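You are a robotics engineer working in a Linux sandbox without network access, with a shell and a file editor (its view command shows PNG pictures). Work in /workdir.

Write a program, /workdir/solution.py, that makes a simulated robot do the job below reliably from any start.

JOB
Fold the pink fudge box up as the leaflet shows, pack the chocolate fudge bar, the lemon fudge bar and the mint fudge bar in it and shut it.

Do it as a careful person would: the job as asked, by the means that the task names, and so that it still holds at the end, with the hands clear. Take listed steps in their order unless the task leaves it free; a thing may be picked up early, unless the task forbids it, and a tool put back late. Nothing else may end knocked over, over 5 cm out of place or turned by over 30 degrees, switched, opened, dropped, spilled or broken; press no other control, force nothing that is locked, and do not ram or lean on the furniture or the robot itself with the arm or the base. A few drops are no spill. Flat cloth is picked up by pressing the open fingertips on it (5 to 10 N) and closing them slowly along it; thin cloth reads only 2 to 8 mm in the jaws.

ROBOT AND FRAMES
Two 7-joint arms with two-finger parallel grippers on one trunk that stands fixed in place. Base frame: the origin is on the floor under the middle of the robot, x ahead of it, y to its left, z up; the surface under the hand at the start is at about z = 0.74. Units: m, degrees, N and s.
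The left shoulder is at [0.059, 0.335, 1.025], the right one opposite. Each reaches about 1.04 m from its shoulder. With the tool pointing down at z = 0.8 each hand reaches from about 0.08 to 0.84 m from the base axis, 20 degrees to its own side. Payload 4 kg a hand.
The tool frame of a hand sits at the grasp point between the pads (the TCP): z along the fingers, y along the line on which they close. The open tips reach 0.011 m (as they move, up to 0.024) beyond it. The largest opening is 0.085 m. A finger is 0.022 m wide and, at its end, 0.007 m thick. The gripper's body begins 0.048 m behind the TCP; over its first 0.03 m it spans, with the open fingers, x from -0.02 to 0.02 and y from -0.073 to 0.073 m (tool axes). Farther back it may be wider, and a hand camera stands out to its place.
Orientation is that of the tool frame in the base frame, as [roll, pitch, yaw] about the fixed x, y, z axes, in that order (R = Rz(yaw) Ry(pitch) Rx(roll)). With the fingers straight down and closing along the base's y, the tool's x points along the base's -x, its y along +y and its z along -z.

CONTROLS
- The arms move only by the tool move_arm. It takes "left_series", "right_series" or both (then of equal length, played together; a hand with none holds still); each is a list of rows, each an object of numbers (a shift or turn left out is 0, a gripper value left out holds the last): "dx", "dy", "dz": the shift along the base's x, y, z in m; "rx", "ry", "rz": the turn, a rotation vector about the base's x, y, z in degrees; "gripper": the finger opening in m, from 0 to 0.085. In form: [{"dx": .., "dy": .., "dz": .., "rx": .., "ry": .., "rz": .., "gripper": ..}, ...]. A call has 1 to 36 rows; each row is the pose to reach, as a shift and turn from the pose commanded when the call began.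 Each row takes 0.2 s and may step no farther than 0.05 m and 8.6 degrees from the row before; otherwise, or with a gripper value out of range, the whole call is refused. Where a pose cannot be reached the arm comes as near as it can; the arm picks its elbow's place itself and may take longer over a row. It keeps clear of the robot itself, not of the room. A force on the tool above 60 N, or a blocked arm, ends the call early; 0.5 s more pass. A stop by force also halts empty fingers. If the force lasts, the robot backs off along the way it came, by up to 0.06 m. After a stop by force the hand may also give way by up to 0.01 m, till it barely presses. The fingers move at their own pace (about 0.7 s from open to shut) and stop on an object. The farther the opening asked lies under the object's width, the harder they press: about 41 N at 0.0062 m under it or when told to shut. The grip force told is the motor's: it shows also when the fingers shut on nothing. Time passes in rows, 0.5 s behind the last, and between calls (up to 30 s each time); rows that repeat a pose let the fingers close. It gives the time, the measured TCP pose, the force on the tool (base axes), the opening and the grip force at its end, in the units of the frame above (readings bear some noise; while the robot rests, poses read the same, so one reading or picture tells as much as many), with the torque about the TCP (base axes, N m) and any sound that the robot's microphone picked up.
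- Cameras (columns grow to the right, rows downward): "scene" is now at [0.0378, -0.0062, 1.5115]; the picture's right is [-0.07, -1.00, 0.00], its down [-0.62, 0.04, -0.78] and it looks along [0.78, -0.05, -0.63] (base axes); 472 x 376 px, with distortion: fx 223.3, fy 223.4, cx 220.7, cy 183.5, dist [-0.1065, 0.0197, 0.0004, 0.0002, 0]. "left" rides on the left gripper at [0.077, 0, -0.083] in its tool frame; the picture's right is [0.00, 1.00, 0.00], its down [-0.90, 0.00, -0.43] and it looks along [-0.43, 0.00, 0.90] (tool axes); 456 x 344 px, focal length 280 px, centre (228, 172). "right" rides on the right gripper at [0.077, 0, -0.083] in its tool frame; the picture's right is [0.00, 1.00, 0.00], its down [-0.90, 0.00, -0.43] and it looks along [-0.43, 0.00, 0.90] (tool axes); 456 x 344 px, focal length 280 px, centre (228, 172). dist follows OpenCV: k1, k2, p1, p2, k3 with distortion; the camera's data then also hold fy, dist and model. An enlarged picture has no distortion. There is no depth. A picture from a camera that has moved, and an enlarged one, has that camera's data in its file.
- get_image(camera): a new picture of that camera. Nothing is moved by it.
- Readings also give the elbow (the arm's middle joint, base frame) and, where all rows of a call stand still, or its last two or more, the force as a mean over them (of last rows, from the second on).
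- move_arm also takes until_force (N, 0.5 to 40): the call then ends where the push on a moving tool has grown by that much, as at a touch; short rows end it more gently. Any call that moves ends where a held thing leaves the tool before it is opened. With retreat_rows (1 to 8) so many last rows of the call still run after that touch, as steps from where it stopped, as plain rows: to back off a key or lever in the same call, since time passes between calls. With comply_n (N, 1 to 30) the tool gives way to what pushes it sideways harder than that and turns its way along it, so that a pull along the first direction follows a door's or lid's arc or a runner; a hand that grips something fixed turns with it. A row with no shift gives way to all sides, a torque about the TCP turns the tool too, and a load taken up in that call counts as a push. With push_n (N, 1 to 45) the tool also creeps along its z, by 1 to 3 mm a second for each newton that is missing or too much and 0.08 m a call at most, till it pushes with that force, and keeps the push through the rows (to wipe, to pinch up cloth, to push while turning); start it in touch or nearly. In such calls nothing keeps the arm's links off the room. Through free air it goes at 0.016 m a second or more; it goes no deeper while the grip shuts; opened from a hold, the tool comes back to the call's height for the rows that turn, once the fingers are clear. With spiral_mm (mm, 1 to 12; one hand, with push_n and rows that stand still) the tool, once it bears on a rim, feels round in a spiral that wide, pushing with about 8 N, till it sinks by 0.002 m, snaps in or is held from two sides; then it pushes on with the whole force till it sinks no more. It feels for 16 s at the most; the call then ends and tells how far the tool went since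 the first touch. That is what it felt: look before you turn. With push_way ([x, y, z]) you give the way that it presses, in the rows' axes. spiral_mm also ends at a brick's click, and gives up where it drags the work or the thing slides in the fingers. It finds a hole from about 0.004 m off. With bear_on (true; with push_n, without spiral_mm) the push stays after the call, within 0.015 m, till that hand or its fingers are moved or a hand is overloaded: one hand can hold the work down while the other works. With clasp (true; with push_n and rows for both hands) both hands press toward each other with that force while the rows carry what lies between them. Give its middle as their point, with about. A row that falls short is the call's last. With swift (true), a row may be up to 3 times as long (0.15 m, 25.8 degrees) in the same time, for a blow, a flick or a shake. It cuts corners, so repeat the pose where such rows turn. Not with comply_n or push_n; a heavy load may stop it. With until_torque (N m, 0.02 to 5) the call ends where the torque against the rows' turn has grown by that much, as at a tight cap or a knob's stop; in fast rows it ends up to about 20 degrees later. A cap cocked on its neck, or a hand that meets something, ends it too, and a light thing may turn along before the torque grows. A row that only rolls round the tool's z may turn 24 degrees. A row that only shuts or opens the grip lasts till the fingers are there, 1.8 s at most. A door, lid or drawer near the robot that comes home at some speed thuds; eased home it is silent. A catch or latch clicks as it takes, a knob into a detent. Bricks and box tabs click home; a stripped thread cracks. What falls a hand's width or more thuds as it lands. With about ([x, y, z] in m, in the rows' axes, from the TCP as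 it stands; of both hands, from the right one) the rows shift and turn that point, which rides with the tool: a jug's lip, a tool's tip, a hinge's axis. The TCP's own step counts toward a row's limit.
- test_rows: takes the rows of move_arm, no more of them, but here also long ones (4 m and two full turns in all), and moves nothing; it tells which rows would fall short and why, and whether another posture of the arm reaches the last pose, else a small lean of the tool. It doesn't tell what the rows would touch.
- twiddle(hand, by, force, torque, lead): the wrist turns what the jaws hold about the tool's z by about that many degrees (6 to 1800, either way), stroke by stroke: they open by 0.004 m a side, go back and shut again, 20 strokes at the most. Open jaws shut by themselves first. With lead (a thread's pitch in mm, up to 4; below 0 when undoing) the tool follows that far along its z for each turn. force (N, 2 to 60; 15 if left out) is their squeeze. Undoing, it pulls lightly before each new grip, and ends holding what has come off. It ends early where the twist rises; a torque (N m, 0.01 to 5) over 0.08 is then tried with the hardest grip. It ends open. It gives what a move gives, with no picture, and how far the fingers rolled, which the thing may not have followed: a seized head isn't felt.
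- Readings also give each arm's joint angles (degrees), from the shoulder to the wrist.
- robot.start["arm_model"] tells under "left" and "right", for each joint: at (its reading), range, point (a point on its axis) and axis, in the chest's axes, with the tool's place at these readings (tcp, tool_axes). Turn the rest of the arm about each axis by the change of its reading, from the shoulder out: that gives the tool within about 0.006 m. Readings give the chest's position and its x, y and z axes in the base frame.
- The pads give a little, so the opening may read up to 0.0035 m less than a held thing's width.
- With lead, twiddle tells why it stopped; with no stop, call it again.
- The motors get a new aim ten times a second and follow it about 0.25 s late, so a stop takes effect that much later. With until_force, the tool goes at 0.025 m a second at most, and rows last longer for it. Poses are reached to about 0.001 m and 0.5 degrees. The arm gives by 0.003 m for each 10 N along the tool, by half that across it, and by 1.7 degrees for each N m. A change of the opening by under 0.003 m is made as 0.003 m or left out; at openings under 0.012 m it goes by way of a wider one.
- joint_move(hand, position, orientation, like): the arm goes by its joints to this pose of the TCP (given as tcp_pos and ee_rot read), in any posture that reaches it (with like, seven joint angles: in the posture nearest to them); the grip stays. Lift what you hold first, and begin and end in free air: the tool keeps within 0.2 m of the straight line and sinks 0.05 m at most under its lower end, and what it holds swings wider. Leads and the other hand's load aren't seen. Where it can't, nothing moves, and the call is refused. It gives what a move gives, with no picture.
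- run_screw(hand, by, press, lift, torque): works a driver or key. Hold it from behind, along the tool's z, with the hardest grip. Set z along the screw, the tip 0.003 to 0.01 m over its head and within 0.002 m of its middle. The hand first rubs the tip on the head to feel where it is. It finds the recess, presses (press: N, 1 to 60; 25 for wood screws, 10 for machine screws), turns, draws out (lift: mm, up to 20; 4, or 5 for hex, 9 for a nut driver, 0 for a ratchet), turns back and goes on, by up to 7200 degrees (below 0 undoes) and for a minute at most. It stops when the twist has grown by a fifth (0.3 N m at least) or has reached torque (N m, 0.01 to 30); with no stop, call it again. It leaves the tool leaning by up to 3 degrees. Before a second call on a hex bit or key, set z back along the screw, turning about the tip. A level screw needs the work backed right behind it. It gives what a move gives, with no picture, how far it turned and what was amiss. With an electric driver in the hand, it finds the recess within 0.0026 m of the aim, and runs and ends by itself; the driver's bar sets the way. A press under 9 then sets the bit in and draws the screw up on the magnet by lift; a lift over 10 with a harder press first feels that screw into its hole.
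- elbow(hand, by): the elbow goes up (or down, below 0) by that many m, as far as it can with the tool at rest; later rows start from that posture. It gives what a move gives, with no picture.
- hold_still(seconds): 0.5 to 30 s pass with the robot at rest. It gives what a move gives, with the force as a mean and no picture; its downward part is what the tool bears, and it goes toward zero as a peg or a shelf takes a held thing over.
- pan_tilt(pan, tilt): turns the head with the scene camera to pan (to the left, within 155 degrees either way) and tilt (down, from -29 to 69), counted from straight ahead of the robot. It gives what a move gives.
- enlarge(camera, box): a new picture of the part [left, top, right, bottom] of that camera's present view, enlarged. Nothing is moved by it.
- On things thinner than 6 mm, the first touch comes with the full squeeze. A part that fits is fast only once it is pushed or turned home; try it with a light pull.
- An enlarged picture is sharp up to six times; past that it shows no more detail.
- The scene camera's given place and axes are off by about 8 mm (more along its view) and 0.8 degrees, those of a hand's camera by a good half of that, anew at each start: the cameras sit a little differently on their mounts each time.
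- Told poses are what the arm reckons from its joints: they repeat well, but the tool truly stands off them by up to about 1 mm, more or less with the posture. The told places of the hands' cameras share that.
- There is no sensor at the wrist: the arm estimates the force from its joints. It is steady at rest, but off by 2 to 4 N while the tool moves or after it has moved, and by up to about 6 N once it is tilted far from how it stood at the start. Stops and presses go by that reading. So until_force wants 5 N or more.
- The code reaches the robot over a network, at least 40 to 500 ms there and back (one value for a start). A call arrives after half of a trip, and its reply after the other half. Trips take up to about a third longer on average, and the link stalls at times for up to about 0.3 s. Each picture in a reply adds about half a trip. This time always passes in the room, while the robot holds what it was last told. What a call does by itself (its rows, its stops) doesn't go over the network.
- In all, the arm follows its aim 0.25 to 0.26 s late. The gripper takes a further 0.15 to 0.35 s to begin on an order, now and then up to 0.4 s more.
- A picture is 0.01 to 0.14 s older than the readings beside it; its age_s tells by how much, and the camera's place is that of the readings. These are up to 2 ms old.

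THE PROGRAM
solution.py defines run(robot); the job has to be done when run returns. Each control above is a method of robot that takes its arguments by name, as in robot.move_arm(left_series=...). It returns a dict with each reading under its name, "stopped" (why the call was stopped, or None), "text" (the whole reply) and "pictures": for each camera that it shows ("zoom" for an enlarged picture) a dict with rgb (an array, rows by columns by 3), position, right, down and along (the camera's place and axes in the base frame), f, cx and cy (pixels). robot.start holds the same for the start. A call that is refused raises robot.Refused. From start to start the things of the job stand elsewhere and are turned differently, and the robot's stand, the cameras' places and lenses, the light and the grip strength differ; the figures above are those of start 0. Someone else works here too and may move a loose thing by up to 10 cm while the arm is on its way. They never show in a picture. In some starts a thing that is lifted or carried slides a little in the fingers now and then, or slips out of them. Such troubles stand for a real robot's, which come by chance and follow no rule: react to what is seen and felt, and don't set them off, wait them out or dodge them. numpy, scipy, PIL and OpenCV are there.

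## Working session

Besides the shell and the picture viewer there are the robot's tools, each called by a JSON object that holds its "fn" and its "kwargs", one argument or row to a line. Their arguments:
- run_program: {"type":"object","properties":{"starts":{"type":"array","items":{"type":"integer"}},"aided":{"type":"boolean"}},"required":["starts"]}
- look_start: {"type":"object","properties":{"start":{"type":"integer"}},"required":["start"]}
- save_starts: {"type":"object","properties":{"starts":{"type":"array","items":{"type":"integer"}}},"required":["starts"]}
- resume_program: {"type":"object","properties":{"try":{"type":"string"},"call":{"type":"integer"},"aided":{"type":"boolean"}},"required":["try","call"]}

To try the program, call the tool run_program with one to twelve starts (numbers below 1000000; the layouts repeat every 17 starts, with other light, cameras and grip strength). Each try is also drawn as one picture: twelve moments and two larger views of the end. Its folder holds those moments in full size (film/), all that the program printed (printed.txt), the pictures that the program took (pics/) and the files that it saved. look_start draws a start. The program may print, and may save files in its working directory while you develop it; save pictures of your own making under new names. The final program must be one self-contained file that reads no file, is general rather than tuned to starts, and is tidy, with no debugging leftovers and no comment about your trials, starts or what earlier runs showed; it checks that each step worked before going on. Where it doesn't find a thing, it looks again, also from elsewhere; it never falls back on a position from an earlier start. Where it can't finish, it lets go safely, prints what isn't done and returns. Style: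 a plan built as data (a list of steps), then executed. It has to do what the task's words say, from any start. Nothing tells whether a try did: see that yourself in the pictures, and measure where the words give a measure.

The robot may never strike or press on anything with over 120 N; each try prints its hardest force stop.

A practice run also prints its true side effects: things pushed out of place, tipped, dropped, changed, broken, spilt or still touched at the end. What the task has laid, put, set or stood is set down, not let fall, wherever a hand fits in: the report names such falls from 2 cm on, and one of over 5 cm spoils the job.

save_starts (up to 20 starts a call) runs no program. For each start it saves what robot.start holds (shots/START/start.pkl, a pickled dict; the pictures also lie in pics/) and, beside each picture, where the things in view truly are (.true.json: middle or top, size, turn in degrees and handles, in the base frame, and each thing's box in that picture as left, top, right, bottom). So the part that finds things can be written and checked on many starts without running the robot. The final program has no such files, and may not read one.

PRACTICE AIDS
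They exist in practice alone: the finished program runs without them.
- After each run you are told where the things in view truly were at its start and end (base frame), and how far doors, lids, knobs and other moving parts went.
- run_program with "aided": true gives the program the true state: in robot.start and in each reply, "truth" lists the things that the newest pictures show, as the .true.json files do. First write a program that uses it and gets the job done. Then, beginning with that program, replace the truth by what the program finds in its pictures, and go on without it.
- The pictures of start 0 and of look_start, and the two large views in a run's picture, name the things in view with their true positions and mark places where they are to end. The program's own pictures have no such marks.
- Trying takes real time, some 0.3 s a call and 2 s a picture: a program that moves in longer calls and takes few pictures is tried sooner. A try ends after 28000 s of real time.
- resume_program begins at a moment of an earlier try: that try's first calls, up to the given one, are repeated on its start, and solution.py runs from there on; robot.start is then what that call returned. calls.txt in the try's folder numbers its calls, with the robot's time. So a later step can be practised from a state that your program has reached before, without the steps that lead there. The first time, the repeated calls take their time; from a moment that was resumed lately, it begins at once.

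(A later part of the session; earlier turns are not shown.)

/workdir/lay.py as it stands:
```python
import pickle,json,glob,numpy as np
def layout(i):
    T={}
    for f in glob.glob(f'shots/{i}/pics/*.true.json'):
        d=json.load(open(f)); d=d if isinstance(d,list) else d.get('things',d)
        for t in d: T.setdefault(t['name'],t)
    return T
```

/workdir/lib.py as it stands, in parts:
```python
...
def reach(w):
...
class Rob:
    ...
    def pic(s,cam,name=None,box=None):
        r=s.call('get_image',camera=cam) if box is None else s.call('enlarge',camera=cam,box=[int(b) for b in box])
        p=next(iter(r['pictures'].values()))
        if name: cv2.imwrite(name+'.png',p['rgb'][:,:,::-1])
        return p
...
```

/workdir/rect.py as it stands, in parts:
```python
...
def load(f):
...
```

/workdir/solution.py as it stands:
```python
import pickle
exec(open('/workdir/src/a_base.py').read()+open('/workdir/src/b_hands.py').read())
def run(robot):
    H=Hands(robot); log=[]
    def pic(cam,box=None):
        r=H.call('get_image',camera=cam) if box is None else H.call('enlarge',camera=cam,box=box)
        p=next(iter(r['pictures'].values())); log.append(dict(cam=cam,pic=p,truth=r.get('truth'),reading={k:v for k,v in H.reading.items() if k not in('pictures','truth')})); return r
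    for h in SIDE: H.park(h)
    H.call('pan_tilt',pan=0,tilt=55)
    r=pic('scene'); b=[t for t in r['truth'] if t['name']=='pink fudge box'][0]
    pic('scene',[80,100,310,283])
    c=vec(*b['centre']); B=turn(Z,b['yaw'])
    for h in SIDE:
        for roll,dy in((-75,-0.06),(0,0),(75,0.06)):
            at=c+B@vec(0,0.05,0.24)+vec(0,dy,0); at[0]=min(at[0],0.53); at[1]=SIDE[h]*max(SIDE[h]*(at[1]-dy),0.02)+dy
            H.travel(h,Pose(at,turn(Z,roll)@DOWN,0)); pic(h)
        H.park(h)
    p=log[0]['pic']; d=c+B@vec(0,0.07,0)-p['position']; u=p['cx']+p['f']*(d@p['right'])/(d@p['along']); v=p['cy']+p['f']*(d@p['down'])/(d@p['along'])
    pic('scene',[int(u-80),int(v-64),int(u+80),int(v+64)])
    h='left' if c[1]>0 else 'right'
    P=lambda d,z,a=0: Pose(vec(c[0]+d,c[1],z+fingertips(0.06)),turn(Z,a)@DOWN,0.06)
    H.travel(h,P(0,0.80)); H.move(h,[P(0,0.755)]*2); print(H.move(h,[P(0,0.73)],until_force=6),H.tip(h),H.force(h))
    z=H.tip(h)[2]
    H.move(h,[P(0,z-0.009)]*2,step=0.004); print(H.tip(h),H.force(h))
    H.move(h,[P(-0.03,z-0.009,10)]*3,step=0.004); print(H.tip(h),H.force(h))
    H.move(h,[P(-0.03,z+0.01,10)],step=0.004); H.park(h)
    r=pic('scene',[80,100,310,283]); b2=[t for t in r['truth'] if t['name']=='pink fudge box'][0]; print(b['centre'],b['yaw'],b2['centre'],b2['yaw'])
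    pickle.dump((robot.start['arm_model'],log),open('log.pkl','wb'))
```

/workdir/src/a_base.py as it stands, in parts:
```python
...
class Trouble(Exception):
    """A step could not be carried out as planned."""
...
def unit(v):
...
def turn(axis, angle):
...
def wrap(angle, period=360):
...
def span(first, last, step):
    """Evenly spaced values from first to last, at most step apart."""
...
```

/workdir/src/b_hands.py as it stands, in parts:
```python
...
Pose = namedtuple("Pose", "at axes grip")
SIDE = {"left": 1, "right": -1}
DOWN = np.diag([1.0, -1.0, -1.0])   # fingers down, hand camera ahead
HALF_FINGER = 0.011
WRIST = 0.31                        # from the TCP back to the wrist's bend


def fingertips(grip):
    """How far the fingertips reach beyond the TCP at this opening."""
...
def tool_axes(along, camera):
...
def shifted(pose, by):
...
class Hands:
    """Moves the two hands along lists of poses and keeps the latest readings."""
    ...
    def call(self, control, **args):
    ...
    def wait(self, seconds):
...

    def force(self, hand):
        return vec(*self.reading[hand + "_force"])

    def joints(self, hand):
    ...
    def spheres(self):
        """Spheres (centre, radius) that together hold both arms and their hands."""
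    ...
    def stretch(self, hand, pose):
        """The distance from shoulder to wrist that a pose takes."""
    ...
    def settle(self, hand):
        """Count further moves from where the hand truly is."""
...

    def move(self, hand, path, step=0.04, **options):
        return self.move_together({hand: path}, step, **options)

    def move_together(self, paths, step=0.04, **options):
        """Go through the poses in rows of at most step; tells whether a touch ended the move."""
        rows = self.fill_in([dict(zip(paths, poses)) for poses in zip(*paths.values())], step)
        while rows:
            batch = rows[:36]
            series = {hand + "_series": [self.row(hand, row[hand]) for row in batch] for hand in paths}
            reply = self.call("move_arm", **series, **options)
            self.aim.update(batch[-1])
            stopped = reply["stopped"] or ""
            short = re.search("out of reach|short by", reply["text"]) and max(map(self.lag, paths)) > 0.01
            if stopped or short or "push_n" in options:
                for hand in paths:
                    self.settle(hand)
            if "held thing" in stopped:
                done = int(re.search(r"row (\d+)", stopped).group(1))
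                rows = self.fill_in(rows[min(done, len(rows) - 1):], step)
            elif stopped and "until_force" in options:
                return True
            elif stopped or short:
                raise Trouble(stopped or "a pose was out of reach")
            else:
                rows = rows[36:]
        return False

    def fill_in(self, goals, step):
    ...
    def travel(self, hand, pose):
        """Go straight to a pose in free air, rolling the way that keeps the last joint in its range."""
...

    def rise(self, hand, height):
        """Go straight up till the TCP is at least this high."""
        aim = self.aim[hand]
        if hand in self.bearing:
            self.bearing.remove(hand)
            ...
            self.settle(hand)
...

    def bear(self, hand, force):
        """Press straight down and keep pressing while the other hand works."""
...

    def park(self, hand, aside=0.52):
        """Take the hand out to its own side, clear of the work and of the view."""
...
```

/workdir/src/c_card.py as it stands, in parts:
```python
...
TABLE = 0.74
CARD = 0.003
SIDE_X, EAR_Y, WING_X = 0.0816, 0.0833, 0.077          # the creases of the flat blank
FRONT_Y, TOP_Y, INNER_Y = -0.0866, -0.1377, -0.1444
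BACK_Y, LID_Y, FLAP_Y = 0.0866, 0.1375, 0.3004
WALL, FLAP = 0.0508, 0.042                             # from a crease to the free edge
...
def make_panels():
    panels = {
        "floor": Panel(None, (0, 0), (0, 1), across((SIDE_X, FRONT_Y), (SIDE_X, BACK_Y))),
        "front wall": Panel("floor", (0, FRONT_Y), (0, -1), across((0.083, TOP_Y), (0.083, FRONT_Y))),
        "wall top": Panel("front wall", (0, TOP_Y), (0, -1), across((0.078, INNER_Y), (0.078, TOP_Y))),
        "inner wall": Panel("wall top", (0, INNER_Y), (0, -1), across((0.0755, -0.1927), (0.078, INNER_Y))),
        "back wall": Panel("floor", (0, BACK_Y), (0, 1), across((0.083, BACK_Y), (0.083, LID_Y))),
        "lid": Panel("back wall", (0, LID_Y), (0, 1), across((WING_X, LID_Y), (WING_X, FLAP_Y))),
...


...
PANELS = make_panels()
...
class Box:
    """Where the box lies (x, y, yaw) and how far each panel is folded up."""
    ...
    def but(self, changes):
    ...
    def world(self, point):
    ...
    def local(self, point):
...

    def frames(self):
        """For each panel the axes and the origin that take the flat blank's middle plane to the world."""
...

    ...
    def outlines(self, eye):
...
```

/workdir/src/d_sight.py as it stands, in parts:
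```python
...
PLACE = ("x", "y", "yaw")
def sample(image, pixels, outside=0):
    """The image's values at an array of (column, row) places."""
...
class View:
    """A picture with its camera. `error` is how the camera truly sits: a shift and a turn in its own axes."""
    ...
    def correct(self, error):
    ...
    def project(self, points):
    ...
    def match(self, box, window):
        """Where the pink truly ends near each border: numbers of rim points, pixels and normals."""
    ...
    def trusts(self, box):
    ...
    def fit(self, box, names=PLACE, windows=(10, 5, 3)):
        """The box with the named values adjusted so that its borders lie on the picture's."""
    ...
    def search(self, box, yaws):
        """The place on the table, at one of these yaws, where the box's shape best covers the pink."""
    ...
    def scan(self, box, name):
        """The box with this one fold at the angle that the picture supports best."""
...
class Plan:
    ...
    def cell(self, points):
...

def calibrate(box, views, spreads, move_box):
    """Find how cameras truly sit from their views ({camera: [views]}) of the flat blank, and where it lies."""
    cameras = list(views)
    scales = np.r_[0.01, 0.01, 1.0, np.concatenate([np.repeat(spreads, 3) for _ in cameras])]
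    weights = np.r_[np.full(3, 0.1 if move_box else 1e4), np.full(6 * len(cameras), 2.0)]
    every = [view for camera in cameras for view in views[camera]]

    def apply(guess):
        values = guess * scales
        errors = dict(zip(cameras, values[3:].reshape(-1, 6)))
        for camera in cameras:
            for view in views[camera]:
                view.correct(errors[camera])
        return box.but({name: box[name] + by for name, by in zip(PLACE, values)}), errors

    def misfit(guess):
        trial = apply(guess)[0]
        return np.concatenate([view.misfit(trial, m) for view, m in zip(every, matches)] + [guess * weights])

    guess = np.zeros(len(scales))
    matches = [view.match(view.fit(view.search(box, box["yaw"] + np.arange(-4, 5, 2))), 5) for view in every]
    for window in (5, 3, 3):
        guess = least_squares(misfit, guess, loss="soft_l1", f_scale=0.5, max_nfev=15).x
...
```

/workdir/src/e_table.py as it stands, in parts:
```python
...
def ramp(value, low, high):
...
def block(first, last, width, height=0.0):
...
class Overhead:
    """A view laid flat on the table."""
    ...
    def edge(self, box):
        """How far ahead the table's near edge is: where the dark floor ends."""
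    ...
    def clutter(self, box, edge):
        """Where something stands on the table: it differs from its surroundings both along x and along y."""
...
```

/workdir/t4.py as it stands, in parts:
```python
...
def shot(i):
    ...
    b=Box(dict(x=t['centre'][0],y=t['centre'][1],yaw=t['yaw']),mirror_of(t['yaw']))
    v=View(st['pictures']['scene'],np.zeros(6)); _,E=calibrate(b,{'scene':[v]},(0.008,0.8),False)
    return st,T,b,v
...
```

View /workdir/v/m.png

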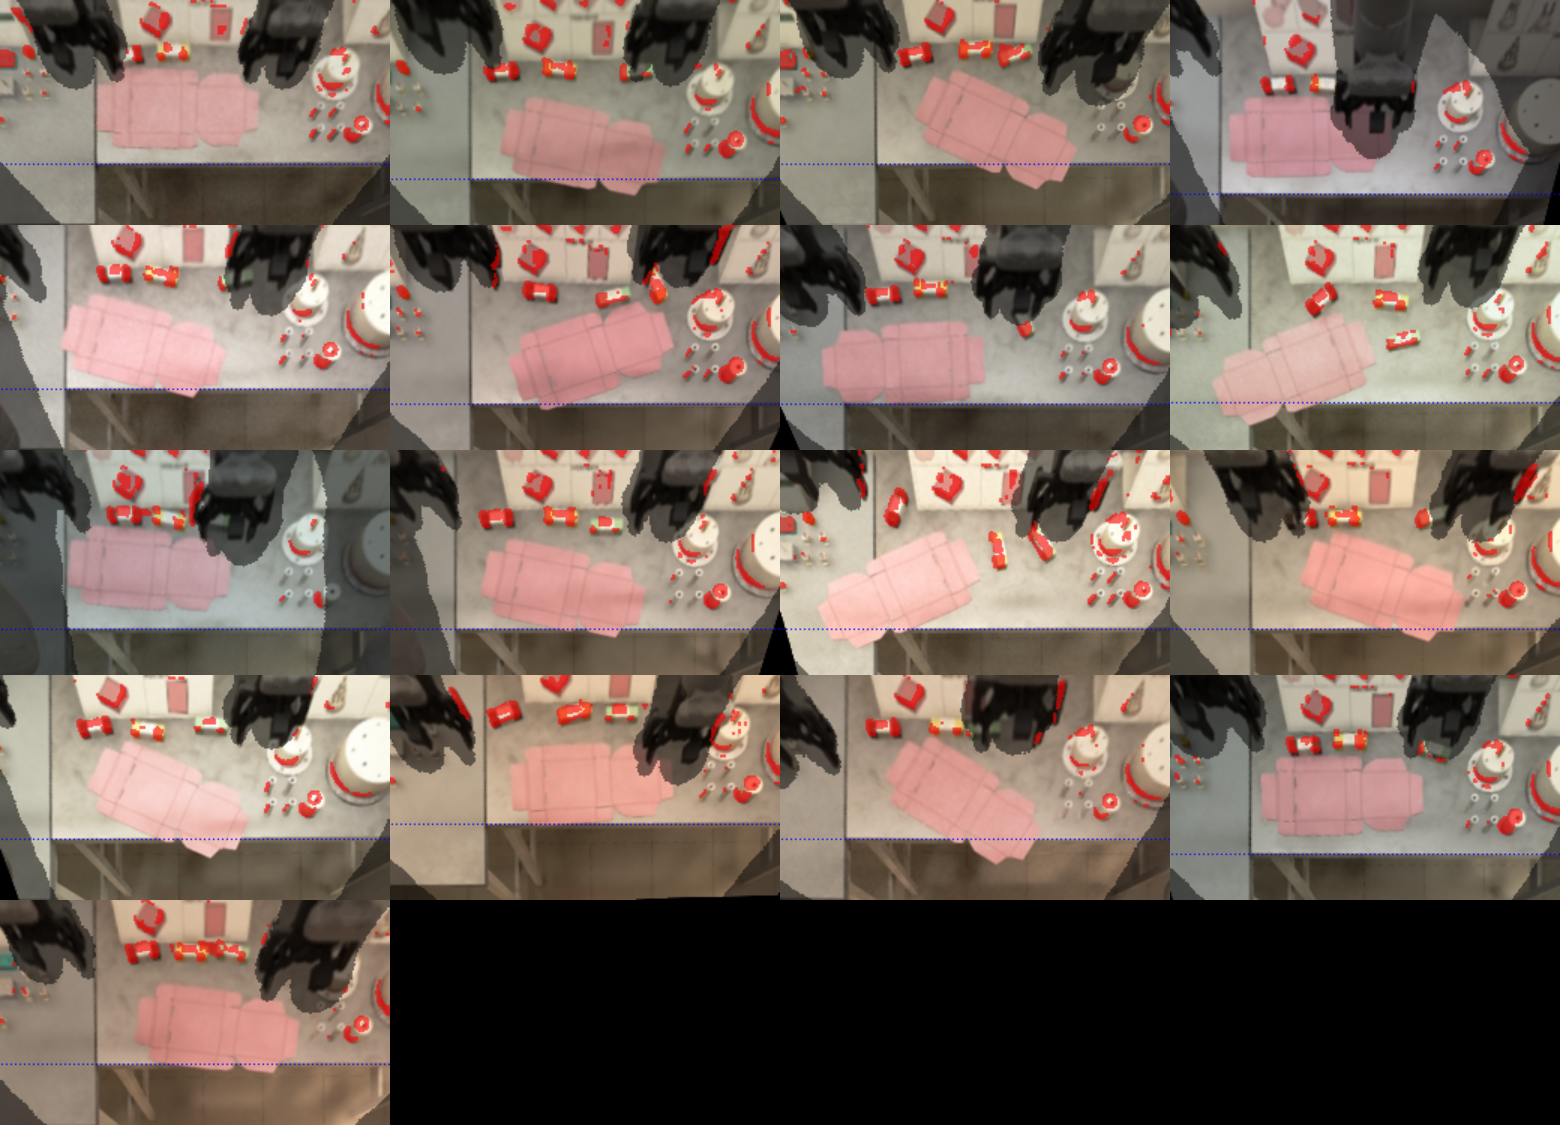

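```bash
cd /workdir; python3 - <<'E'
s=open('src/b_hands.py').read()
s=s.replace('''WRIST = 0.31                        # from the TCP back to the wrist's bend
''','''WRIST = 0.31                        # from the TCP back to the wrist's bend
REACH = 0.72                        # from the shoulder to the wrist's bend
CLEAR = 0.91                        # a TCP height above all that stands on the table
''')
a=s.index('    def rise(self'); b=s.index('    def bear(self')
s=s[:a]+'''    def above(self, hand, pose):
        """The pose lifted clear of the things on the table, and drawn in if that is out of reach."""
        pose = shifted(pose, max(CLEAR - pose.at[2], 0) * Z)
        inward = unit((self.shoulder[hand] - pose.at) * [1, 1, 0])
        return shifted(pose, 1.2 * max(self.stretch(hand, pose) - REACH, 0) * inward)

    def come_down_to(self, hand, pose):
        self.travel(hand, self.above(hand, pose))
        self.move(hand, [pose] * 2)

    def rise(self, hand):
        aim = self.aim[hand]
        if hand in self.bearing:
            self.bearing.remove(hand)
            self.move(hand, [shifted(aim, 0.03 * Z)], step=0.006)
            self.move(hand, [shifted(aim, 0.08 * Z)] * 3)
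            self.settle(hand)
        if self.aim[hand].at[2] < CLEAR - 0.005:
            self.move(hand, [self.above(hand, self.aim[hand])])

'''+s[b:]
a=s.index('    def park(self')
s=s[:a]+'''    def park(self, hand):
        """Take the hand out to its own side, clear of the work and of the view."""
        home = Pose(vec(0.40, SIDE[hand] * 0.52, 1.02), DOWN, self.aim[hand].grip)
        if np.linalg.norm(self.aim[hand].at - home.at) > 0.01:
            self.rise(hand)
            self.travel(hand, home)
'''
open('src/b_hands.py','w').write(s)
E
cat > src/f_job.py <<'E'


# ------------------------------------------------------------------ the work

FRONT, BACK = -1, 1                 # the ends of the box, and the hands that work there
HOVER = 0.08

# What the hands need round the box: areas (x from, x to, y from, y to) that have to be free,
# and poses (ends whose hand may take it, fingertip, lean) that have to be in reach.
Room = namedtuple("Room", "areas poses")
TRAY_ROOM = Room([(-0.17, 0.14, -0.15, 0.15), (-0.08, 0.08, -0.23, 0.345), (-0.12, 0.12, 0.15, 0.3)],
                 [((FRONT, BACK), (-0.151, 0, HOVER), 0), ((FRONT,), (-0.128, -0.125, HOVER), -12),
                  ((BACK,), (-0.128, 0.125, HOVER), 12), ((FRONT,), (0, -0.06, HOVER), 15)])
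LID_ROOM = Room([(-0.09, 0.09, -0.16, 0.19), (-0.155, 0.155, 0.19, 0.31), (-0.06, 0.06, 0.31, 0.4)],
                [((BACK,), (-0.138, 0.25, HOVER), 0), ((BACK,), (0.082, 0.025, 0.11), -10),
                 ((BACK,), (0.079, 0.133, 0.144), -30), ((BACK,), (0, -0.026, 0.12), 35),
                 ((FRONT,), (0, 0.21, 0.12), -35)])


def ray(angle):
    """In the box's (y, z) plane: the direction at this angle from +y."""
    return vec(0, cos(angle), sin(angle))


def tool_pose(box, tip, lean, camera, grip):
    """The fingertips at this place of the box frame, the tool leaning toward +y, its camera to the given side."""
    axes = tool_axes(box.axes @ -ray(90 - lean), box.axes @ camera)
    return Pose(box.world(tip) - axes[:, 2] * fingertips(grip), axes, grip)


def gripping(pose, grip):
    return pose._replace(grip=grip)


class Bench:
    """The robot at the table: what it knows of the box, and how it looks, holds and lets go."""

    def __init__(self, robot):
        self.hands = Hands(robot)
        self.errors = {camera: np.zeros(6) for camera in ("scene", *SIDE)}
        self.box = self.edge = self.overview = self.holding = None

    def hand(self, end):
        return "left" if self.box.axes[1, 1] * end > 0 else "right"

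    def pose(self, tip, lean, camera=-X, grip=0.0):
        return tool_pose(self.box, tip, lean, camera, grip)

    def view(self, camera):
        picture = self.hands.call("get_image", camera=camera)["pictures"][camera]
        return View(picture, self.errors[camera], self.hands.spheres())

    def close_up(self, points, margin=8):
        """The scene camera's view, enlarged round these points."""
        pixels, size = self.overview.project(np.asarray(points)), vec(*self.overview.rgb.shape[1::-1])
        half = size * min(((np.ptp(pixels, axis=0) / 2 + margin) / size).max(), 0.5)
        middle = np.clip((pixels.min(0) + pixels.max(0)) / 2, half, size - half)
        part = [int(side) for side in np.r_[middle - half, middle + half]]
        picture = self.hands.call("enlarge", camera="scene", box=part)["pictures"]["zoom"]
        return View(picture, self.errors["scene"], self.hands.spheres())

    def table_view(self):
        return self.close_up([vec(x, y, TABLE) for x in (0.5, 0.9) for y in (-0.45, 0.45)])

    def box_view(self):
        return self.close_up(np.vstack(self.box.outlines(self.overview.eye)))

    def turn_head(self, pan):
        self.hands.call("pan_tilt", pan=pan, tilt=55)
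        self.overview = self.view("scene")

    def look(self, *folds):
        """Measure where the box now lies, and how far the named panels are folded."""
        for again in (False, True):
            if again:
                wide = self.table_view()
                self.box = wide.fit(wide.search(self.box, self.box["yaw"] + np.arange(-45, 46, 5)))
            view = self.box_view()
            boxes = [view.fit(box) for box in (self.box, view.search(self.box, self.box["yaw"] + np.arange(-15, 16, 5)))]
            box = max(boxes, key=view.score)
            for name in folds:
                box = view.scan(box, name)
            box = view.fit(box, PLACE + folds, (5, 3, 3))
            if view.trusts(box):
                self.box = box
                return view
        raise Trouble("the box is not seen as expected")

    def expect(self, name, usual, least):
        """Look whether a panel now stands as it should."""
        self.box = self.box.but({name: usual})
        self.look(name)
        if self.box[name] < least:
            raise Trouble(f"the {name} stands at {self.box[name]:.0f} degrees only")

    def hover(self, poses):
        """Bring hands to the poses that poses() gives for the box, following the box if it is moved meanwhile."""
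        for _ in range(3):
            before = self.box
            for hand, pose in poses().items():
                self.hands.come_down_to(hand, pose)
            self.look()
            if self.box.distance(before) < 0.01:
                return
        raise Trouble("the box does not lie still")

    def hold(self, end, y, lean):
        """Keep the box pressed to the table at (0, y) with the closed fingers of this end's hand."""
        if self.holding == (end, y, lean):
            return
        self.clear_away()
        hand = self.hand(end)

        def pose(height):
            return self.pose((0, y, height), end * lean, end * Y)

        self.hover(lambda: {hand: pose(0.1)})
        self.hands.move(hand, [pose(0.018), pose(0.008)], step=0.02)
        self.hands.bear(hand, 32)
        self.box = self.box.but({"back wall": 0, "lid": 0})
        self.look()
        if np.linalg.norm(self.box.local(self.hands.tip(hand)) - vec(0, y, CARD)) > 0.02:
            raise Trouble("the holding hand is not where it should be")
        self.holding = (end, y, lean)

    def clear_away(self):
        self.holding = None
        for hand in sorted(SIDE, key=lambda hand: hand in self.hands.bearing):
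            self.hands.park(hand)

    def let_go(self):
        """Open whatever pinches the card, and take both hands out of the way."""
        for hand in set(SIDE) - self.hands.bearing:
            pose = self.hands.pose(hand)
            if self.hands.holds(hand):
                self.hands.settle(hand)
                self.hands.move(hand, [gripping(pose, pose.grip + 0.012)] * 2)
        self.clear_away()

    def survey(self):
        """Find the blank, measure it from close by with a hand camera, and set the scene camera right by it."""
        self.clear_away()
        for pan in (0, 25, -25):
            self.turn_head(pan)
            box = self.overview.search(Box({"x": 0.55, "y": 0, "yaw": 0}, 1), np.arange(0, 360, 5))
            self.box = self.overview.fit(Box(box.values, -np.sign(cos(box["yaw"]))))
            if self.overview.trusts(self.box):
                break
        else:
            raise Trouble("no flat pink blank is seen")
        self.look()
        before, over = self.box, self.box.world((0, 0.05, 0.24))
        hand, views = "left" if over[1] > 0 else "right", []
        over = vec(min(over[0], 0.53), SIDE[hand] * max(abs(over[1]), 0.02), over[2])
        for roll in (-75, 0, 75):
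            self.hands.travel(hand, Pose(over + 0.0008 * roll * Y, turn(Z, roll) @ DOWN, 0))
            views.append(self.view(hand))
        self.hands.park(hand)
        scene = self.look()
        if self.box.distance(before) > 0.003:
            raise Trouble("the blank was moved while it was measured")
        box, self.errors[hand] = calibrate(self.box, views, (0.005, 0.5), move_box=True)
        if not all(view.trusts(box) for view in views):
            raise Trouble("the hand camera's pictures of the blank do not agree")
        self.box, self.errors["scene"] = calibrate(box, [scene], (0.008, 0.8), move_box=False)
        self.overview.correct(self.errors["scene"])
        self.edge = Overhead(self.overview, 0.005).edge(self.box)

    def best_place(self, room):
        """The place nearest to the box's own where it lies on the table with this room round it."""
        top = Overhead(self.table_view(), 0.004)
        apart = cv2.distanceTransform(np.uint8(~top.clutter(self.box, self.edge)), cv2.DIST_L2, 5) * top.plan.pitch
        crowded = (ramp(apart, 0.025, 0) ** 2).astype(np.float32)
        needed = np.array([(x, y, 0) for x0, x1, y0, y1 in room.areas for x in span(x0, x1, 0.01) for y in span(y0, y1, 0.01)])
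        borne = np.array([(SIDE_X, y, 0) for y in (FRONT_Y, BACK_Y)] + [(0.05, FLAP_Y, 0)])
        square = 180 * round(self.box["yaw"] / 180)

        def cost(box):
            halfway = self.box.but({name: (self.box[name] + box[name]) / 2 for name in PLACE})
            crowding = sum(weight * sample(crowded, top.plan.cell(place.world(needed))).sum()
                           for place, weight in ((box, 1), (halfway, 0.1)))
            short = sum(max(min(self.hands.stretch(self.hand(end), tool_pose(box, tip, lean, -X, 0)) for end in ends) - REACH + 0.01, 0)
                        for ends, tip, lean in room.poses)
            overhang = np.maximum(self.edge + 0.015 - box.world(borne)[:, 0], 0).sum()
            return crowding + 600 * short + 150 * overhang + 0.005 * (box["yaw"] - square) ** 2 + 10 * box.distance(self.box)

        best = min((self.box.but({"x": self.edge + x, "y": self.box["y"] + y, "yaw": square + yaw})
                    for x in span(0.07, 0.17, 0.01) for y in span(-0.2, 0.2, 0.01) for yaw in (-10, 0, 10)), key=cost)
        return best if cost(best) < cost(self.box) - 1.5 else self.box

    def place(self, room):
        """Draw the box, with one hand on its floor and one on its lid, to where there is this room."""
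        self.clear_away()
        self.look()
        goal = self.best_place(room)

        def poses(box, height):
            return {self.hand(end): tool_pose(box, (-0.01, y, height), 20 * end, -X, 0) for end, y in ((FRONT, 0), (BACK, 0.21))}

        for _ in range(3):
            if self.box.distance(goal) < 0.01:
                return
            self.hover(lambda: poses(self.box, HOVER))
            way = [self.box.but({name: self.box[name] + part * (goal[name] - self.box[name]) for name in PLACE})
                   for part in span(0, 1, 0.008 / max(self.box.distance(goal), 0.008))]
            self.hands.move_together([poses(self.box, 0.015)] * 2)
            self.hands.move_together([poses(box, -0.004) for box in [self.box] + way + [goal] * 2] + [poses(goal, 0.015)], step=0.008)
            self.box = goal
            self.clear_away()
            self.look()
        raise Trouble("the box does not follow the hands")


class Job(Bench):
    """The steps of folding, packing and shutting."""

    def sweep(self, hand, name, along, length, most, seconds, camera=-X):
        """Fold a panel over with the side of the fingers, which lifts it by pressing against its edge."""
        panel, start = PANELS[name], self.box[name]
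        outward = np.cross(Z, panel.axis)
        crease = panel.crease + along * np.abs(panel.axis)

        def pose(out, height):
            return self.pose(crease + (out + HALF_FINGER) * outward + height * Z, 0, camera, 0.02)

        def arc(angle):
            return pose(centre + radius * cos(angle), radius * sin(angle) - 0.0015)

        centre, radius, start = 0, length - 0.009, start if start > 12 else 0
        outside = length * cos(start) + 0.008
        self.hands.come_down_to(hand, pose(outside, HOVER))
        low = radius * sin(start) - 0.0015
        self.hands.move(hand, [pose(outside, low + 0.02), pose(outside, low), pose(outside, low)])
        for _ in range(0 if start else 3):
            asked = centre + radius
            self.hands.move(hand, [arc(0)] * 2, step=0.004)
            reached = (self.box.local(self.hands.tip(hand)) - crease) @ outward - HALF_FINGER
            if reached - asked > 0.007:
                centre, radius = reached - length, length - (reached - asked)
                break
            centre -= 1.5 * (0.009 - (reached - asked))
        else:
            if not start:
                raise Trouble(f"the edge of the {name} is not felt")
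        self.hands.move(hand, [arc(angle) for angle in span(start, most, 6)])
        self.hands.wait(seconds)
        self.hands.move(hand, [arc(angle) for angle in span(most, 0.45 * most, 14)] + [pose(0.045, 0.04), pose(0.045, HOVER)])
        self.hands.park(hand)

    def fold_side(self, name):
        end = min((FRONT, BACK), key=lambda end: self.hands.stretch(self.hand(end), self.pose((-0.15, 0, 0), 0)))
        self.hold(-end, -0.02 * end, 35)
        self.sweep(self.hand(end), name, 0.02 * end, WALL, 150, 8)
        self.box = self.box.but({ear: -10 for ear, panel in PANELS.items() if panel.parent == name})
        self.expect(name, 86, 74)

    def fold_ear(self, name):
        """Turn an ear in, with the closed fingers going round its crease."""
        side, end = np.sign(PANELS[name].corners[0, :2])
        self.hold(-end, -0.02 * end, 25)
        hand = self.hand(end)

        def pose(x, y, height):
            return self.pose((side * x, end * y, height), 12 * end)

        def peg(angle, height=0.018):
            off = CARD / 2 + HALF_FINGER * abs(cos(angle)) + 0.007 * sin(angle)
            return pose(SIDE_X - 0.042 * sin(angle) + off * cos(angle), EAR_Y + 0.042 * cos(angle) + off * sin(angle), height)

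        self.hands.come_down_to(hand, pose(0.128, 0.125, HOVER))
        self.hands.move(hand, [pose(0.128, 0.125, 0.018)] + [peg(angle) for angle in span(0, 152, 9.5)])
        self.hands.wait(6)
        self.hands.move(hand, [peg(angle) for angle in span(152, 70, 14)] + [peg(70, HOVER)])
        self.hands.park(hand)
        self.expect(name, 90, 65)

    def swing(self, end, tip, lean, camera, crease, angles, seconds):
        """Pinch an upright panel at tip and swing it about the crease along x to the first angle and back to the second."""
        self.clear_away()
        hand, (most, last) = self.hand(end), angles

        def pose(angle, grip, up=0.0):
            place = vec(0, crease, CARD / 2) + turn(X, angle) @ (tip - vec(0, crease, CARD / 2))
            place[2] += up + 0.002 * min(abs(angle) / 10, 1)
            return gripping(self.pose(place, lean - angle, turn(X, angle) @ camera), grip)

        self.hover(lambda: {hand: pose(0, 0.04, 0.07)})
        self.hands.move(hand, [pose(0, 0.04, 0.04)])
        if self.hands.move(hand, [pose(0, 0.04)], until_force=9):
            raise Trouble("the fingers met something on their way down")
        self.hands.move(hand, [pose(0, 0.04), pose(0, 0), pose(0, 0)])
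        if not 0.001 < self.hands.pose(hand).grip < 0.008:
            raise Trouble("the fingers did not get the card")
        self.hands.move(hand, [pose(angle, 0) for angle in span(0, most, 5)])
        self.hands.wait(seconds)
        self.hands.move(hand, [pose(angle, 0) for angle in span(most, last, 5)] +
                        [pose(last, 0), pose(last, 0.04), pose(last, 0.04), pose(last, 0.04, 0.09)])
        self.hands.park(hand)

    def fold_end_wall(self, end):
        """Tip the tray over one end, so that the table folds that wall."""
        name, crease, usual = ("front wall", FRONT_Y, 39) if end == FRONT else ("back wall", BACK_Y, 27)
        self.swing(end, vec(SIDE_X + 0.001, 0.025 * end, 0.02), -10 * end, -end * Y, crease, (-75 * end, 0), 5)
        self.expect(name, usual, usual - 14)

    def bend_wall_top(self, hand):
        """Push the front wall upright and bend it over at its top."""
        def pose(wall, top, lean, back=0.0):
            slant = 180 - wall - top
            place = vec(0, FRONT_Y - back, CARD / 2) + 0.0511 * ray(180 - wall) + 0.034 * ray(slant) + CARD / 2 * ray(slant + 90)
            return self.pose(place - HALF_FINGER * ray(-lean), lean, -ray(-lean), 0.02)

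        def bending(top):
            return pose(90, top, np.interp(top, (0, 95), (-15, 15)))

        start = self.box["front wall"] - 14
        self.hands.come_down_to(hand, pose(start, 0, -35, 0.04))
        self.hands.move(hand, [pose(wall, 0, np.interp(wall, (55, 90), (-35, -15))) for wall in span(start, 90, 5)] +
                        [bending(top) for top in span(0, 95, 5)])
        self.hands.wait(4)
        self.hands.move(hand, [bending(top) for top in span(90, 0, 10)] + [pose(90, 0, -15, 0.06)])

    def roll_inner_wall(self):
        """With one finger outside the front wall, roll the inner wall down with the other, then press its tabs home."""
        self.hold(BACK, 0.02, 25)
        hand = self.hand(FRONT)
        if self.box["wall top"] < 25:
            self.bend_wall_top(hand)

        def jaws(height, inner, shift=(0, 0, 0)):
            """The outer fingertip on the front wall at this height, the inner one at this place from the crease."""
            outer = vec(0, -CARD / 2, height)
            slope = np.degrees(np.arctan2(*(inner - outer)[:0:-1]))
            return self.pose(vec(0, FRONT_Y, CARD / 2) + (outer + inner) / 2 + shift, -slope, -X, np.linalg.norm(inner - outer))

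        def rolling(angle, shift=(0, 0, 0)):
            along = np.interp(angle, (70, 135, 145, 155), (0.031, 0.037, 0.041, 0.044))
            inner = 0.0511 * Z + 0.0067 * ray(90 - min(angle, 90)) + along * ray(90 - angle) + CARD / 2 * ray(180 - angle)
            return jaws(min(inner[2], 0.034), inner, shift)

        self.hands.travel(hand, rolling(65, (0, -0.07, 0.04)))
        self.hands.move(hand, [rolling(65, (0, -0.07, 0.005)), rolling(65, (0, -0.045, 0.005))])
        self.hands.move(hand, [rolling(65, (0, -0.02, 0.005))] + [rolling(angle) for angle in span(65, 155, 2.5)], step=0.004)
        for height, grip in zip(span(0.015, 0.03, 0.00301), (0.024, 0.02, 0.016, 0.012, 0.008, 0)):
            pose = jaws(height, vec(0, max(grip, 0.0095) - CARD / 2, height))
            self.hands.move(hand, [gripping(pose, self.hands.aim[hand].grip)] + [gripping(pose, grip)] * 2)
        doubled = self.hands.pose(hand).grip < 0.013
        self.hands.move(hand, [gripping(pose, 0.04)] * 3 + [shifted(gripping(pose, 0.04), 0.07 * Z)])
        self.hands.heard = ""
        if doubled:
            top = [self.pose((0, -0.082, height), 0) for height in (0.1, 0.06, 0.035)]
            self.hands.move(hand, [top[0], top[0], top[1]])
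            self.hands.move(hand, [top[2]], step=0.002)
            self.hands.wait(8)
            self.hands.move(hand, [top[1], top[0]], step=0.012)
        self.hands.park(hand)
        self.box = self.box.but({"wall top": 90, "inner wall": 89, "near side": 90, "far side": 90} if doubled else
                                {"wall top": 56, "inner wall": 43})
        self.expect("front wall", 90 if doubled else 52, 80)

    def fold_wing(self, name):
        self.hold(FRONT, 0.21, 35)
        self.sweep(self.hand(BACK), name, 0.25, FLAP, 157, 5)
        self.expect(name, 93, 82)

    def fold_flap(self):
        """Fold the flap only part of the way, so that it will press against the front wall and keep the lid shut."""
        self.hold(FRONT, 0.21, 35)
        self.sweep(self.hand(BACK), "flap", 0, FLAP, 105, 1, Y)
        self.expect("flap", 56, 40)

    def find_bar(self, flavour):
        for pan in (None, 25, -25):
            if pan is not None:
                self.turn_head(pan)
            view = self.table_view() if pan is None else self.overview
            bar = Overhead(view, 0.0025).find_bar(flavour, self.edge)
            if pan is not None:
                self.turn_head(0)
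            if bar:
                return bar
        raise Trouble(f"the {flavour} fudge bar is not seen")

    def on_bar(self, at, yaw, across, along, grip, back=0.0):
        """The pose that holds a bar lying at this place, the tool leaning across and along the bar."""
        axes = turn(Z, yaw) @ turn(X, across) @ turn(Y, -along) @ DOWN
        return Pose(at + BAR[2] / 2 * Z + axes[:, 2] * (0.003 - back - fingertips(BAR[1])), axes, grip)

    def in_box(self, y, height, across, along, grip):
        """The pose that holds a bar lying across the box, its bottom this high above the floor."""
        yaw = np.degrees(np.arctan2(-self.box.axes[1, 0], -self.box.axes[0, 0]))
        return self.on_bar(self.box.world((0, y, CARD + height)), yaw, across * self.box.mirror, along, grip)

    def choose_grasp(self, bar, y):
        """The most upright grasp (hand, yaw, across, along) that reaches both the bar and its place in the box."""
        def reaches(hand, yaw, across, along):
            poses = [shifted(self.on_bar(bar.at, yaw, across, along, 0), 0.035 * Z), self.in_box(y, 0.07, 0, along, 0)]
            return abs(yaw) < 125 and all(self.hands.stretch(hand, pose) < REACH for pose in poses)

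        grasps = [(hand, wrap(bar.yaw + way), across, along) for hand in SIDE for way in (0, 180)
                  for across in range(-30, 31, 2) for along in range(0, 41, 5)]
        for grasp in sorted(grasps, key=lambda grasp: 3 * abs(grasp[2]) + grasp[3]):
            if reaches(*grasp):
                return grasp
        raise Trouble("the bar is out of reach")

    def take_bar(self, flavour, bar, y):
        """Look at the bar from the hand, follow it if it has been moved, and close the fingers on it."""
        for _ in range(3):
            hand, *lie = grasp = self.choose_grasp(bar, y)
            self.hands.park("left" if hand == "right" else "right")
            hover = self.on_bar(bar.at, *lie, 0.07, 0.09)
            self.hands.come_down_to(hand, hover)
            seen = Overhead(self.view(hand), 0.002).find_bar(flavour, self.edge)
            if seen and np.linalg.norm(seen.at - bar.at) < 0.015 and abs(wrap(seen.yaw - bar.yaw, 180)) < 15:
                break
            if not seen:
                self.hands.park(hand)
            bar = seen or self.find_bar(flavour)
        else:
            raise Trouble(f"the {flavour} fudge bar does not lie still")
        bar = Bar((bar.at + seen.at) / 2, lie[0] + wrap(seen.yaw - lie[0], 180), seen.score)
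        lie[0] = bar.yaw
        self.hands.move(hand, [self.on_bar(bar.at, *lie, 0.058, 0.04)] * 2)
        if self.hands.move(hand, [self.on_bar(bar.at, *lie, 0.058)], until_force=7):
            raise Trouble("the fingers met something on their way down")
        for grip in (0.029, 0.021):
            self.hands.move(hand, [self.on_bar(bar.at, *lie, grip)] * 3)
            if self.hands.holds(hand):
                return bar, hand, lie
        raise Trouble("the fingers did not get the bar")

    def put_down(self, hand, pose):
        """Lower the hand to the pose, or till its load touches; tells how far above the pose that was."""
        self.hands.move(hand, [shifted(pose, -0.002 * Z)], until_force=7)
        return self.hands.pose(hand).at[2] - pose.at[2]

    def release(self, hand):
        """Open the fingers just enough, and draw them out along themselves."""
        pose = gripping(self.hands.aim[hand], self.hands.pose(hand).grip + 0.006)
        self.hands.move(hand, [pose] * 3 + [shifted(pose, -0.03 * pose.axes[:, 2])], step=0.01)
        self.hands.park(hand)

    def pack(self, flavour, lowered, y, across):
        """Lower a bar into the box where there is room for the fingers, and slide it up to its place."""
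        self.clear_away()
        self.look()
        bar, hand, lie = self.take_bar(flavour, self.find_bar(flavour), lowered)
        nearer = min(bar.at[0] - self.box["x"] - 0.17, 0.09)
        if abs(lie[1]) > 8 and nearer > 0.02:
            held = self.hands.aim[hand]
            self.hands.move(hand, [shifted(held, 0.01 * Z), shifted(held, 0.01 * Z - nearer * X)], step=0.02)
            self.put_down(hand, shifted(held, -nearer * X))
            self.hands.move(hand, [gripping(self.hands.aim[hand], 0.05)] * 2)
            self.release(hand)
            bar, hand, lie = self.take_bar(flavour, self.find_bar(flavour), lowered)
        held = self.hands.aim[hand]

        def pose(y, height):
            return self.in_box(y, height, across, lie[2], held.grip)

        self.hands.move(hand, [shifted(held, 0.035 * Z), self.hands.in_reach(hand, shifted(held, 0.075 * Z))], step=0.02)
        self.hands.travel(hand, pose(lowered, 0.07))
        if not self.hands.holds(hand):
            raise Trouble(f"the {flavour} fudge bar slipped out of the fingers")
        self.look()
        self.hands.move(hand, [pose(lowered, 0.07)] * 2)
        early = self.put_down(hand, pose(lowered, 0))
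        if early > 0.012:
            self.hands.move(hand, [pose(lowered, 0.07)])
            self.hands.travel(hand, self.hands.in_reach(hand, shifted(held, 0.075 * Z)))
            self.put_down(hand, held)
            self.release(hand)
            raise Trouble(f"the {flavour} fudge bar met something on its way into the box")
        self.hands.move(hand, [pose(lowered, early + 0.002), pose(y, early + 0.002), pose(y, early + 0.001)], step=0.005)
        self.release(hand)
        self.look()
        self.check_packed(flavour)

    def check_packed(self, flavour):
        bar = self.find_bar(flavour)
        ends = self.box.local(bar.at + block(-BAR[0] / 2, BAR[0] / 2, BAR[1]) @ turn(Z, bar.yaw).T)
        if np.abs(ends[:, 0]).max() > 0.078 or ends[:, 1].min() < -0.078 or ends[:, 1].max() > 0.09:
            raise Trouble(f"the {flavour} fudge bar does not lie well in the box")

    def raise_lid(self):
        """Lift the lid by a wing, so that a finger fits under it."""
        self.swing(BACK, vec(WING_X + 0.002, 0.235, 0.02), 35, -Y, BACK_Y, (65, 25), 6)
        self.expect("back wall", 14, 8)

    def on_lid(self, wall, lid, along, off=0.0):
        """The closed fingers on the lid's outside, this far from its crease."""
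        slant = wall + lid
        place = vec(0, BACK_Y, CARD / 2) + 0.051 * ray(wall) + along * ray(slant) + (CARD / 2 + off) * ray(slant - 90)
        inward = ray(145)
        return self.pose(place - HALF_FINGER * np.clip(inward @ ray(slant + 90) / 0.15, -1, 1) * inward, 35, inward)

    def on_flap(self, lid, flap, lean, off=0.0, push=0.0):
        """The fingers on the flap's outside, while the back wall stands upright."""
        slant = 90 + lid + flap
        place = vec(0, BACK_Y + push, 0.0525) + 0.163 * ray(90 + lid) + 0.022 * ray(slant) + (CARD / 2 + off) * ray(slant - 90)
        return self.pose(place - HALF_FINGER * ray(-lean), lean, -ray(-lean), 0.02)

    def behind(self, end, off, height):
        """Open fingers against the outside of the wall at this end."""
        return self.pose((0, end * (0.0883 + HALF_FINGER * cos(25) + off), height), 25 * end, end * Y, 0.07)

    def shut(self):
        """Bring the lid over, tuck its flap behind the front wall and press it down."""
        self.clear_away()
        hands, front, back = self.hands, self.hand(FRONT), self.hand(BACK)
        wall, lid, flap = (self.box[name] for name in ("back wall", "lid", "flap"))

        def under(out, up):
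            return shifted(self.on_lid(wall, lid, 0.145), self.box.axes @ vec(0, out, up - 0.015))

        self.hover(lambda: {front: self.behind(FRONT, 0.02, HOVER), back: under(0.05, HOVER)})
        hands.move(front, [self.behind(FRONT, 0.02, 0.018), self.behind(FRONT, 0, 0.018)])
        hands.move(back, [under(0.05, 0)])
        hands.move(back, [under(0, 0)], step=0.01)
        hands.move(back, [self.on_lid(angle, lid, np.interp(angle, (wall, 90), (0.145, 0.125))) for angle in span(wall, 90, 4.5)] +
                   [self.on_lid(90, angle, 0.125) for angle in span(lid, 60, 3.5)])

        hands.move(front, [self.behind(FRONT, 0.04, 0.028), self.on_flap(59, flap, -25, 0.04)])
        hands.move(front, [self.on_flap(59, flap, -25, 0.005)] + [self.on_flap(61, flap + 5, -25)] * 2, step=0.01)
        hands.move(back, [self.on_lid(90, 60, 0.125, 0.03)])
        hands.travel(back, self.behind(BACK, 0.04, 0.12))
        hands.move(back, [self.behind(BACK, 0.03, 0.025)] + [self.behind(BACK, 0, 0.025)] * 2, step=0.02)
        hands.move(front, [self.on_flap(62, angle, np.interp(angle, (60, 110), (-25, -12)), push=np.interp(angle, (60, 110), (0, 0.006)))
                           for angle in span(flap + 5, 108, 5)] +
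                   [self.on_flap(angle, 108, -12, push=0.006) for angle in span(62, 79, 2.5)])
        hands.move(front, [self.on_flap(79, 108, -12, 0.012)], step=0.005)

        top = [self.pose((0, -0.055, height), -12, -Y, 0.02) for height in (0.095, 0.054)]
        hands.move(front, [shifted(hands.aim[front], 0.04 * Z), top[0]])
        hands.move(front, [top[1]] * 2, step=0.006)
        hands.wait(10)
        hands.move(front, [top[0]], step=0.015)
        hands.move(back, [self.behind(BACK, 0.03, 0.03)])
        self.clear_away()
        hands.wait(5)
        self.box = self.box.but({"back wall": 88, "flap": 87})
        self.expect("lid", 92, 86)
E
cat > src/g_run.py <<'E'


# ------------------------------------------------------------------ the plan

ATTEMPTS = 3
PLAN = [
    ("find the blank", Job.survey),
    ("make room for folding the tray", Job.place, TRAY_ROOM),
    ("fold the near side up", Job.fold_side, "near side"),
    ("fold the far side up", Job.fold_side, "far side"),
    ("turn the near front ear in", Job.fold_ear, "near front ear"),
    ("turn the far front ear in", Job.fold_ear, "far front ear"),
    ("turn the near back ear in", Job.fold_ear, "near back ear"),
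    ("turn the far back ear in", Job.fold_ear, "far back ear"),
    ("fold the front wall up", Job.fold_end_wall, FRONT),
    ("roll the inner wall over and lock it", Job.roll_inner_wall),
    ("make room for folding the lid", Job.place, LID_ROOM),
    ("fold the back wall up", Job.fold_end_wall, BACK),
    ("fold the far wing in", Job.fold_wing, "far wing"),
    ("fold the near wing in", Job.fold_wing, "near wing"),
    ("fold the flap in", Job.fold_flap),
    ("pack the chocolate fudge bar", Job.pack, "chocolate", -0.026, -0.034, 5),
    ("pack the lemon fudge bar", Job.pack, "lemon", 0.022, -0.002, 0),
    ("pack the mint fudge bar", Job.pack, "mint", 0.05, 0.046, -5),
    ("raise the lid", Job.raise_lid),
    ("shut the lid", Job.shut),
]


def carry_out(job, title, action, *details):
    """Try one step, clearing the hands away after each attempt that fails; tells whether it worked."""
    for _ in range(ATTEMPTS):
        try:
            action(job, *details)
            return True
        except (Trouble, job.hands.robot.Refused) as trouble:
            print(f"Could not {title}: {trouble}.")
            job.let_go()
    return False


def run(robot):
    job = Job(robot)
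    for done, step in enumerate(PLAN):
        if not carry_out(job, *step):
            print("Not done:", "; ".join(title for title, *_ in PLAN[done:]) + ".")
            return
    print("The box is folded, packed and shut.")
E
python3 - <<'E'
s=open('src/b_hands.py').read()
a=s.index('    def move(self, hand, path'); b=s.index('        while rows:')
s=s[:a]+'''    def move(self, hand, path, step=0.04, **options):
        return self.move_together([{hand: pose} for pose in path], step, **options)

    def move_together(self, goals, step=0.04, **options):
        """Go through the goals ({hand: pose}) in rows of at most step; tells whether a touch ended the move."""
        rows, moving = self.fill_in(goals, step), list(goals[0])
'''+s[b:]
s=s.replace('for hand in paths','for hand in moving').replace('self.lag, paths','self.lag, moving')
s=s.replace('''    def above(self, hand, pose):
        """The pose lifted clear of the things on the table, and drawn in if that is out of reach."""
        pose = shifted(pose, max(CLEAR - pose.at[2], 0) * Z)
        inward = unit((self.shoulder[hand] - pose.at) * [1, 1, 0])
        return shifted(pose, 1.2 * max(self.stretch(hand, pose) - REACH, 0) * inward)
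''','''    def in_reach(self, hand, pose):
        """The pose, drawn in toward the shoulder if it is out of reach."""
        inward = unit((self.shoulder[hand] - pose.at) * [1, 1, 0])
        return shifted(pose, 1.2 * max(self.stretch(hand, pose) - REACH, 0) * inward)

    def above(self, hand, pose):
        return self.in_reach(hand, shifted(pose, max(CLEAR - pose.at[2], 0) * Z))
''')
s=s.replace('''    def force(self, hand):
        return vec(*self.reading[hand + "_force"])
''','''    def holds(self, hand):
        return self.reading[hand + "_grip_force"] > 3 and self.reading[hand + "_grip_width"] > 0.001
''')
open('src/b_hands.py','w').write(s)
s=open('src/c_card.py').read()
s=s.replace('''    def frames(self):''','''    def distance(self, other):
        """How far the front or the flap would have to go to reach the other's place."""
        ends = np.array([INNER_Y * Y, FLAP_Y * Y])
        return np.linalg.norm(self.world(ends) - other.world(ends), axis=1).max()

    def frames(self):''')
open('src/c_card.py','w').write(s)
s=open('src/d_sight.py').read()
a=s.index('def calibrate(')
s=s[:a]+'''def calibrate(box, views, spreads, move_box):
    """From one camera's views of the flat blank: where the blank lies, and how the camera truly sits."""
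    scales = np.r_[0.01, 0.01, 1.0, np.repeat(spreads, 3)]
    weights = np.r_[np.full(3, 0.1 if move_box else 1e4), np.full(6, 2.0)]

    def apply(guess):
        values = guess * scales
        for view in views:
            view.correct(values[3:])
        return box.but({name: box[name] + by for name, by in zip(PLACE, values)}), values[3:]

    def misfit(guess):
        trial = apply(guess)[0]
        return np.concatenate([view.misfit(trial, found) for view, found in zip(views, matches)] + [guess * weights])

    guess = np.zeros(len(scales))
    matches = [view.match(view.fit(view.search(box, box["yaw"] + np.arange(-4, 5, 2))), 5) for view in views]
    for window in (5, 3, 3):
        guess = least_squares(misfit, guess, loss="soft_l1", f_scale=0.5, max_nfev=15).x
        matches = [view.match(apply(guess)[0], window) for view in views]
    return apply(guess)
'''
open('src/d_sight.py','w').write(s)
s=open('t4.py').read().replace("{'scene':[v]}","[v]"); open('t4.py','w').write(s)
E
sed -i 's/\[a-e\]/[a-g]/' vt.py; python3 -c "import vt"; python3 - <<'E'
import pickle
m,log=pickle.load(open('/workdir/runs/046_start8/log.pkl','rb'))
for t in log[8]['truth']: print(t)
E
```

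```text
{'name': 'pink fudge box', 'centre': [0.602, 0.224, 0.741], 'size': [0.163, 0.173, 0.003], 'yaw': 175.0, 'tilt': 0, 'foot_top_z': [0.74, 0.743]}
{'name': 'chocolate fudge bar', 'centre': [0.761, 0.224, 0.753], 'size': [0.105, 0.034, 0.026], 'yaw': -91.0, 'tilt': 0, 'foot_top_z': [0.74, 0.766]}
{'name': 'pink fudge box inside', 'top': [0.602, 0.222, 0.743], 'size': [0.136, 0.136], 'yaw': 175.0}
{'name': 'lemon fudge bar', 'centre': [0.747, 0.078, 0.753], 'size': [0.105, 0.034, 0.026], 'yaw': -102.0, 'tilt': 0, 'foot_top_z': [0.74, 0.766]}
{'name': 'mint fudge bar', 'centre': [0.743, -0.072, 0.753], 'size': [0.105, 0.034, 0.026], 'yaw': -100.0, 'tilt': 0, 'foot_top_z': [0.74, 0.766]}
{'name': 'small cake tier', 'centre': [0.49, -0.435, 0.764], 'size': [0.054, 0.054, 0.048], 'yaw': -90.0, 'tilt': 0, 'foot_top_z': [0.74, 0.788]}
{'name': 'cake pillar', 'centre': [0.48, -0.357, 0.767], 'size': [0.022, 0.022, 0.055], 'yaw': -90.0, 'tilt': 0, 'foot_top_z': [0.74, 0.795]}
{'name': 'cake pillar', 'centre': [0.548, -0.357, 0.767], 'size': [0.022, 0.022, 0.055], 'yaw': -90.0, 'tilt': 0, 'foot_top_z': [0.74, 0.795]}
{'name': 'pink fudge box right front ear', 'centre': [0.506, 0.346, 0.741], 'handles': [[0.512, 0.368, 0.741]], 'moves': 'turns', 'axis': [1.0, -0.09, 0.0], 'pivot': [0.502, 0.317, 0.741], 'now': -0.0, 'shut_open': [90.0, 0.0]}
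{'name': 'cake pillar', 'centre': [0.48, -0.295, 0.767], 'size': [0.022, 0.022, 0.055], 'yaw': -90.0, 'tilt': 0, 'foot_top_z': [0.74, 0.795]}
{'name': 'letter o tile', 'centre': [0.628, 0.593, 0.753], 'size': [0.018, 0.027, 0.026], 'yaw': -81.0, 'tilt': 0, 'foot_top_z': [0.74, 0.765]}
{'name': 'cake pillar', 'centre': [0.548, -0.295, 0.767], 'size': [0.022, 0.022, 0.055], 'yaw': -90.0, 'tilt': 0, 'foot_top_z': [0.74, 0.795]}
{'name': 'pink fudge box inner wall', 'centre': [0.617, 0.393, 0.741], 'handles': [[0.619, 0.41, 0.741]], 'moves': 'turns', 'axis': [1.0, -0.09, 0.0], 'pivot': [0.615, 0.368, 0.741], 'now': -0.0, 'shut_open': [90.0, 0.0]}
{'name': 'letter r tile', 'centre': [0.628, 0.65, 0.753], 'size': [0.018, 0.027, 0.026], 'yaw': -86.0, 'tilt': 0, 'foot_top_z': [0.74, 0.766]}
{'name': 'pink fudge box wall top', 'centre': [0.615, 0.365, 0.741], 'moves': 'turns', 'axis': [1.0, -0.09, 0.0], 'pivot': [0.614, 0.361, 0.741], 'now': -0.0, 'shut_open': [90.0, 0.0]}
{'name': 'pink fudge box front wall', 'centre': [0.612, 0.336, 0.741], 'moves': 'turns', 'axis': [1.0, -0.09, 0.0], 'pivot': [0.61, 0.31, 0.741], 'now': -0.0, 'shut_open': [90.0, 0.0]}
```

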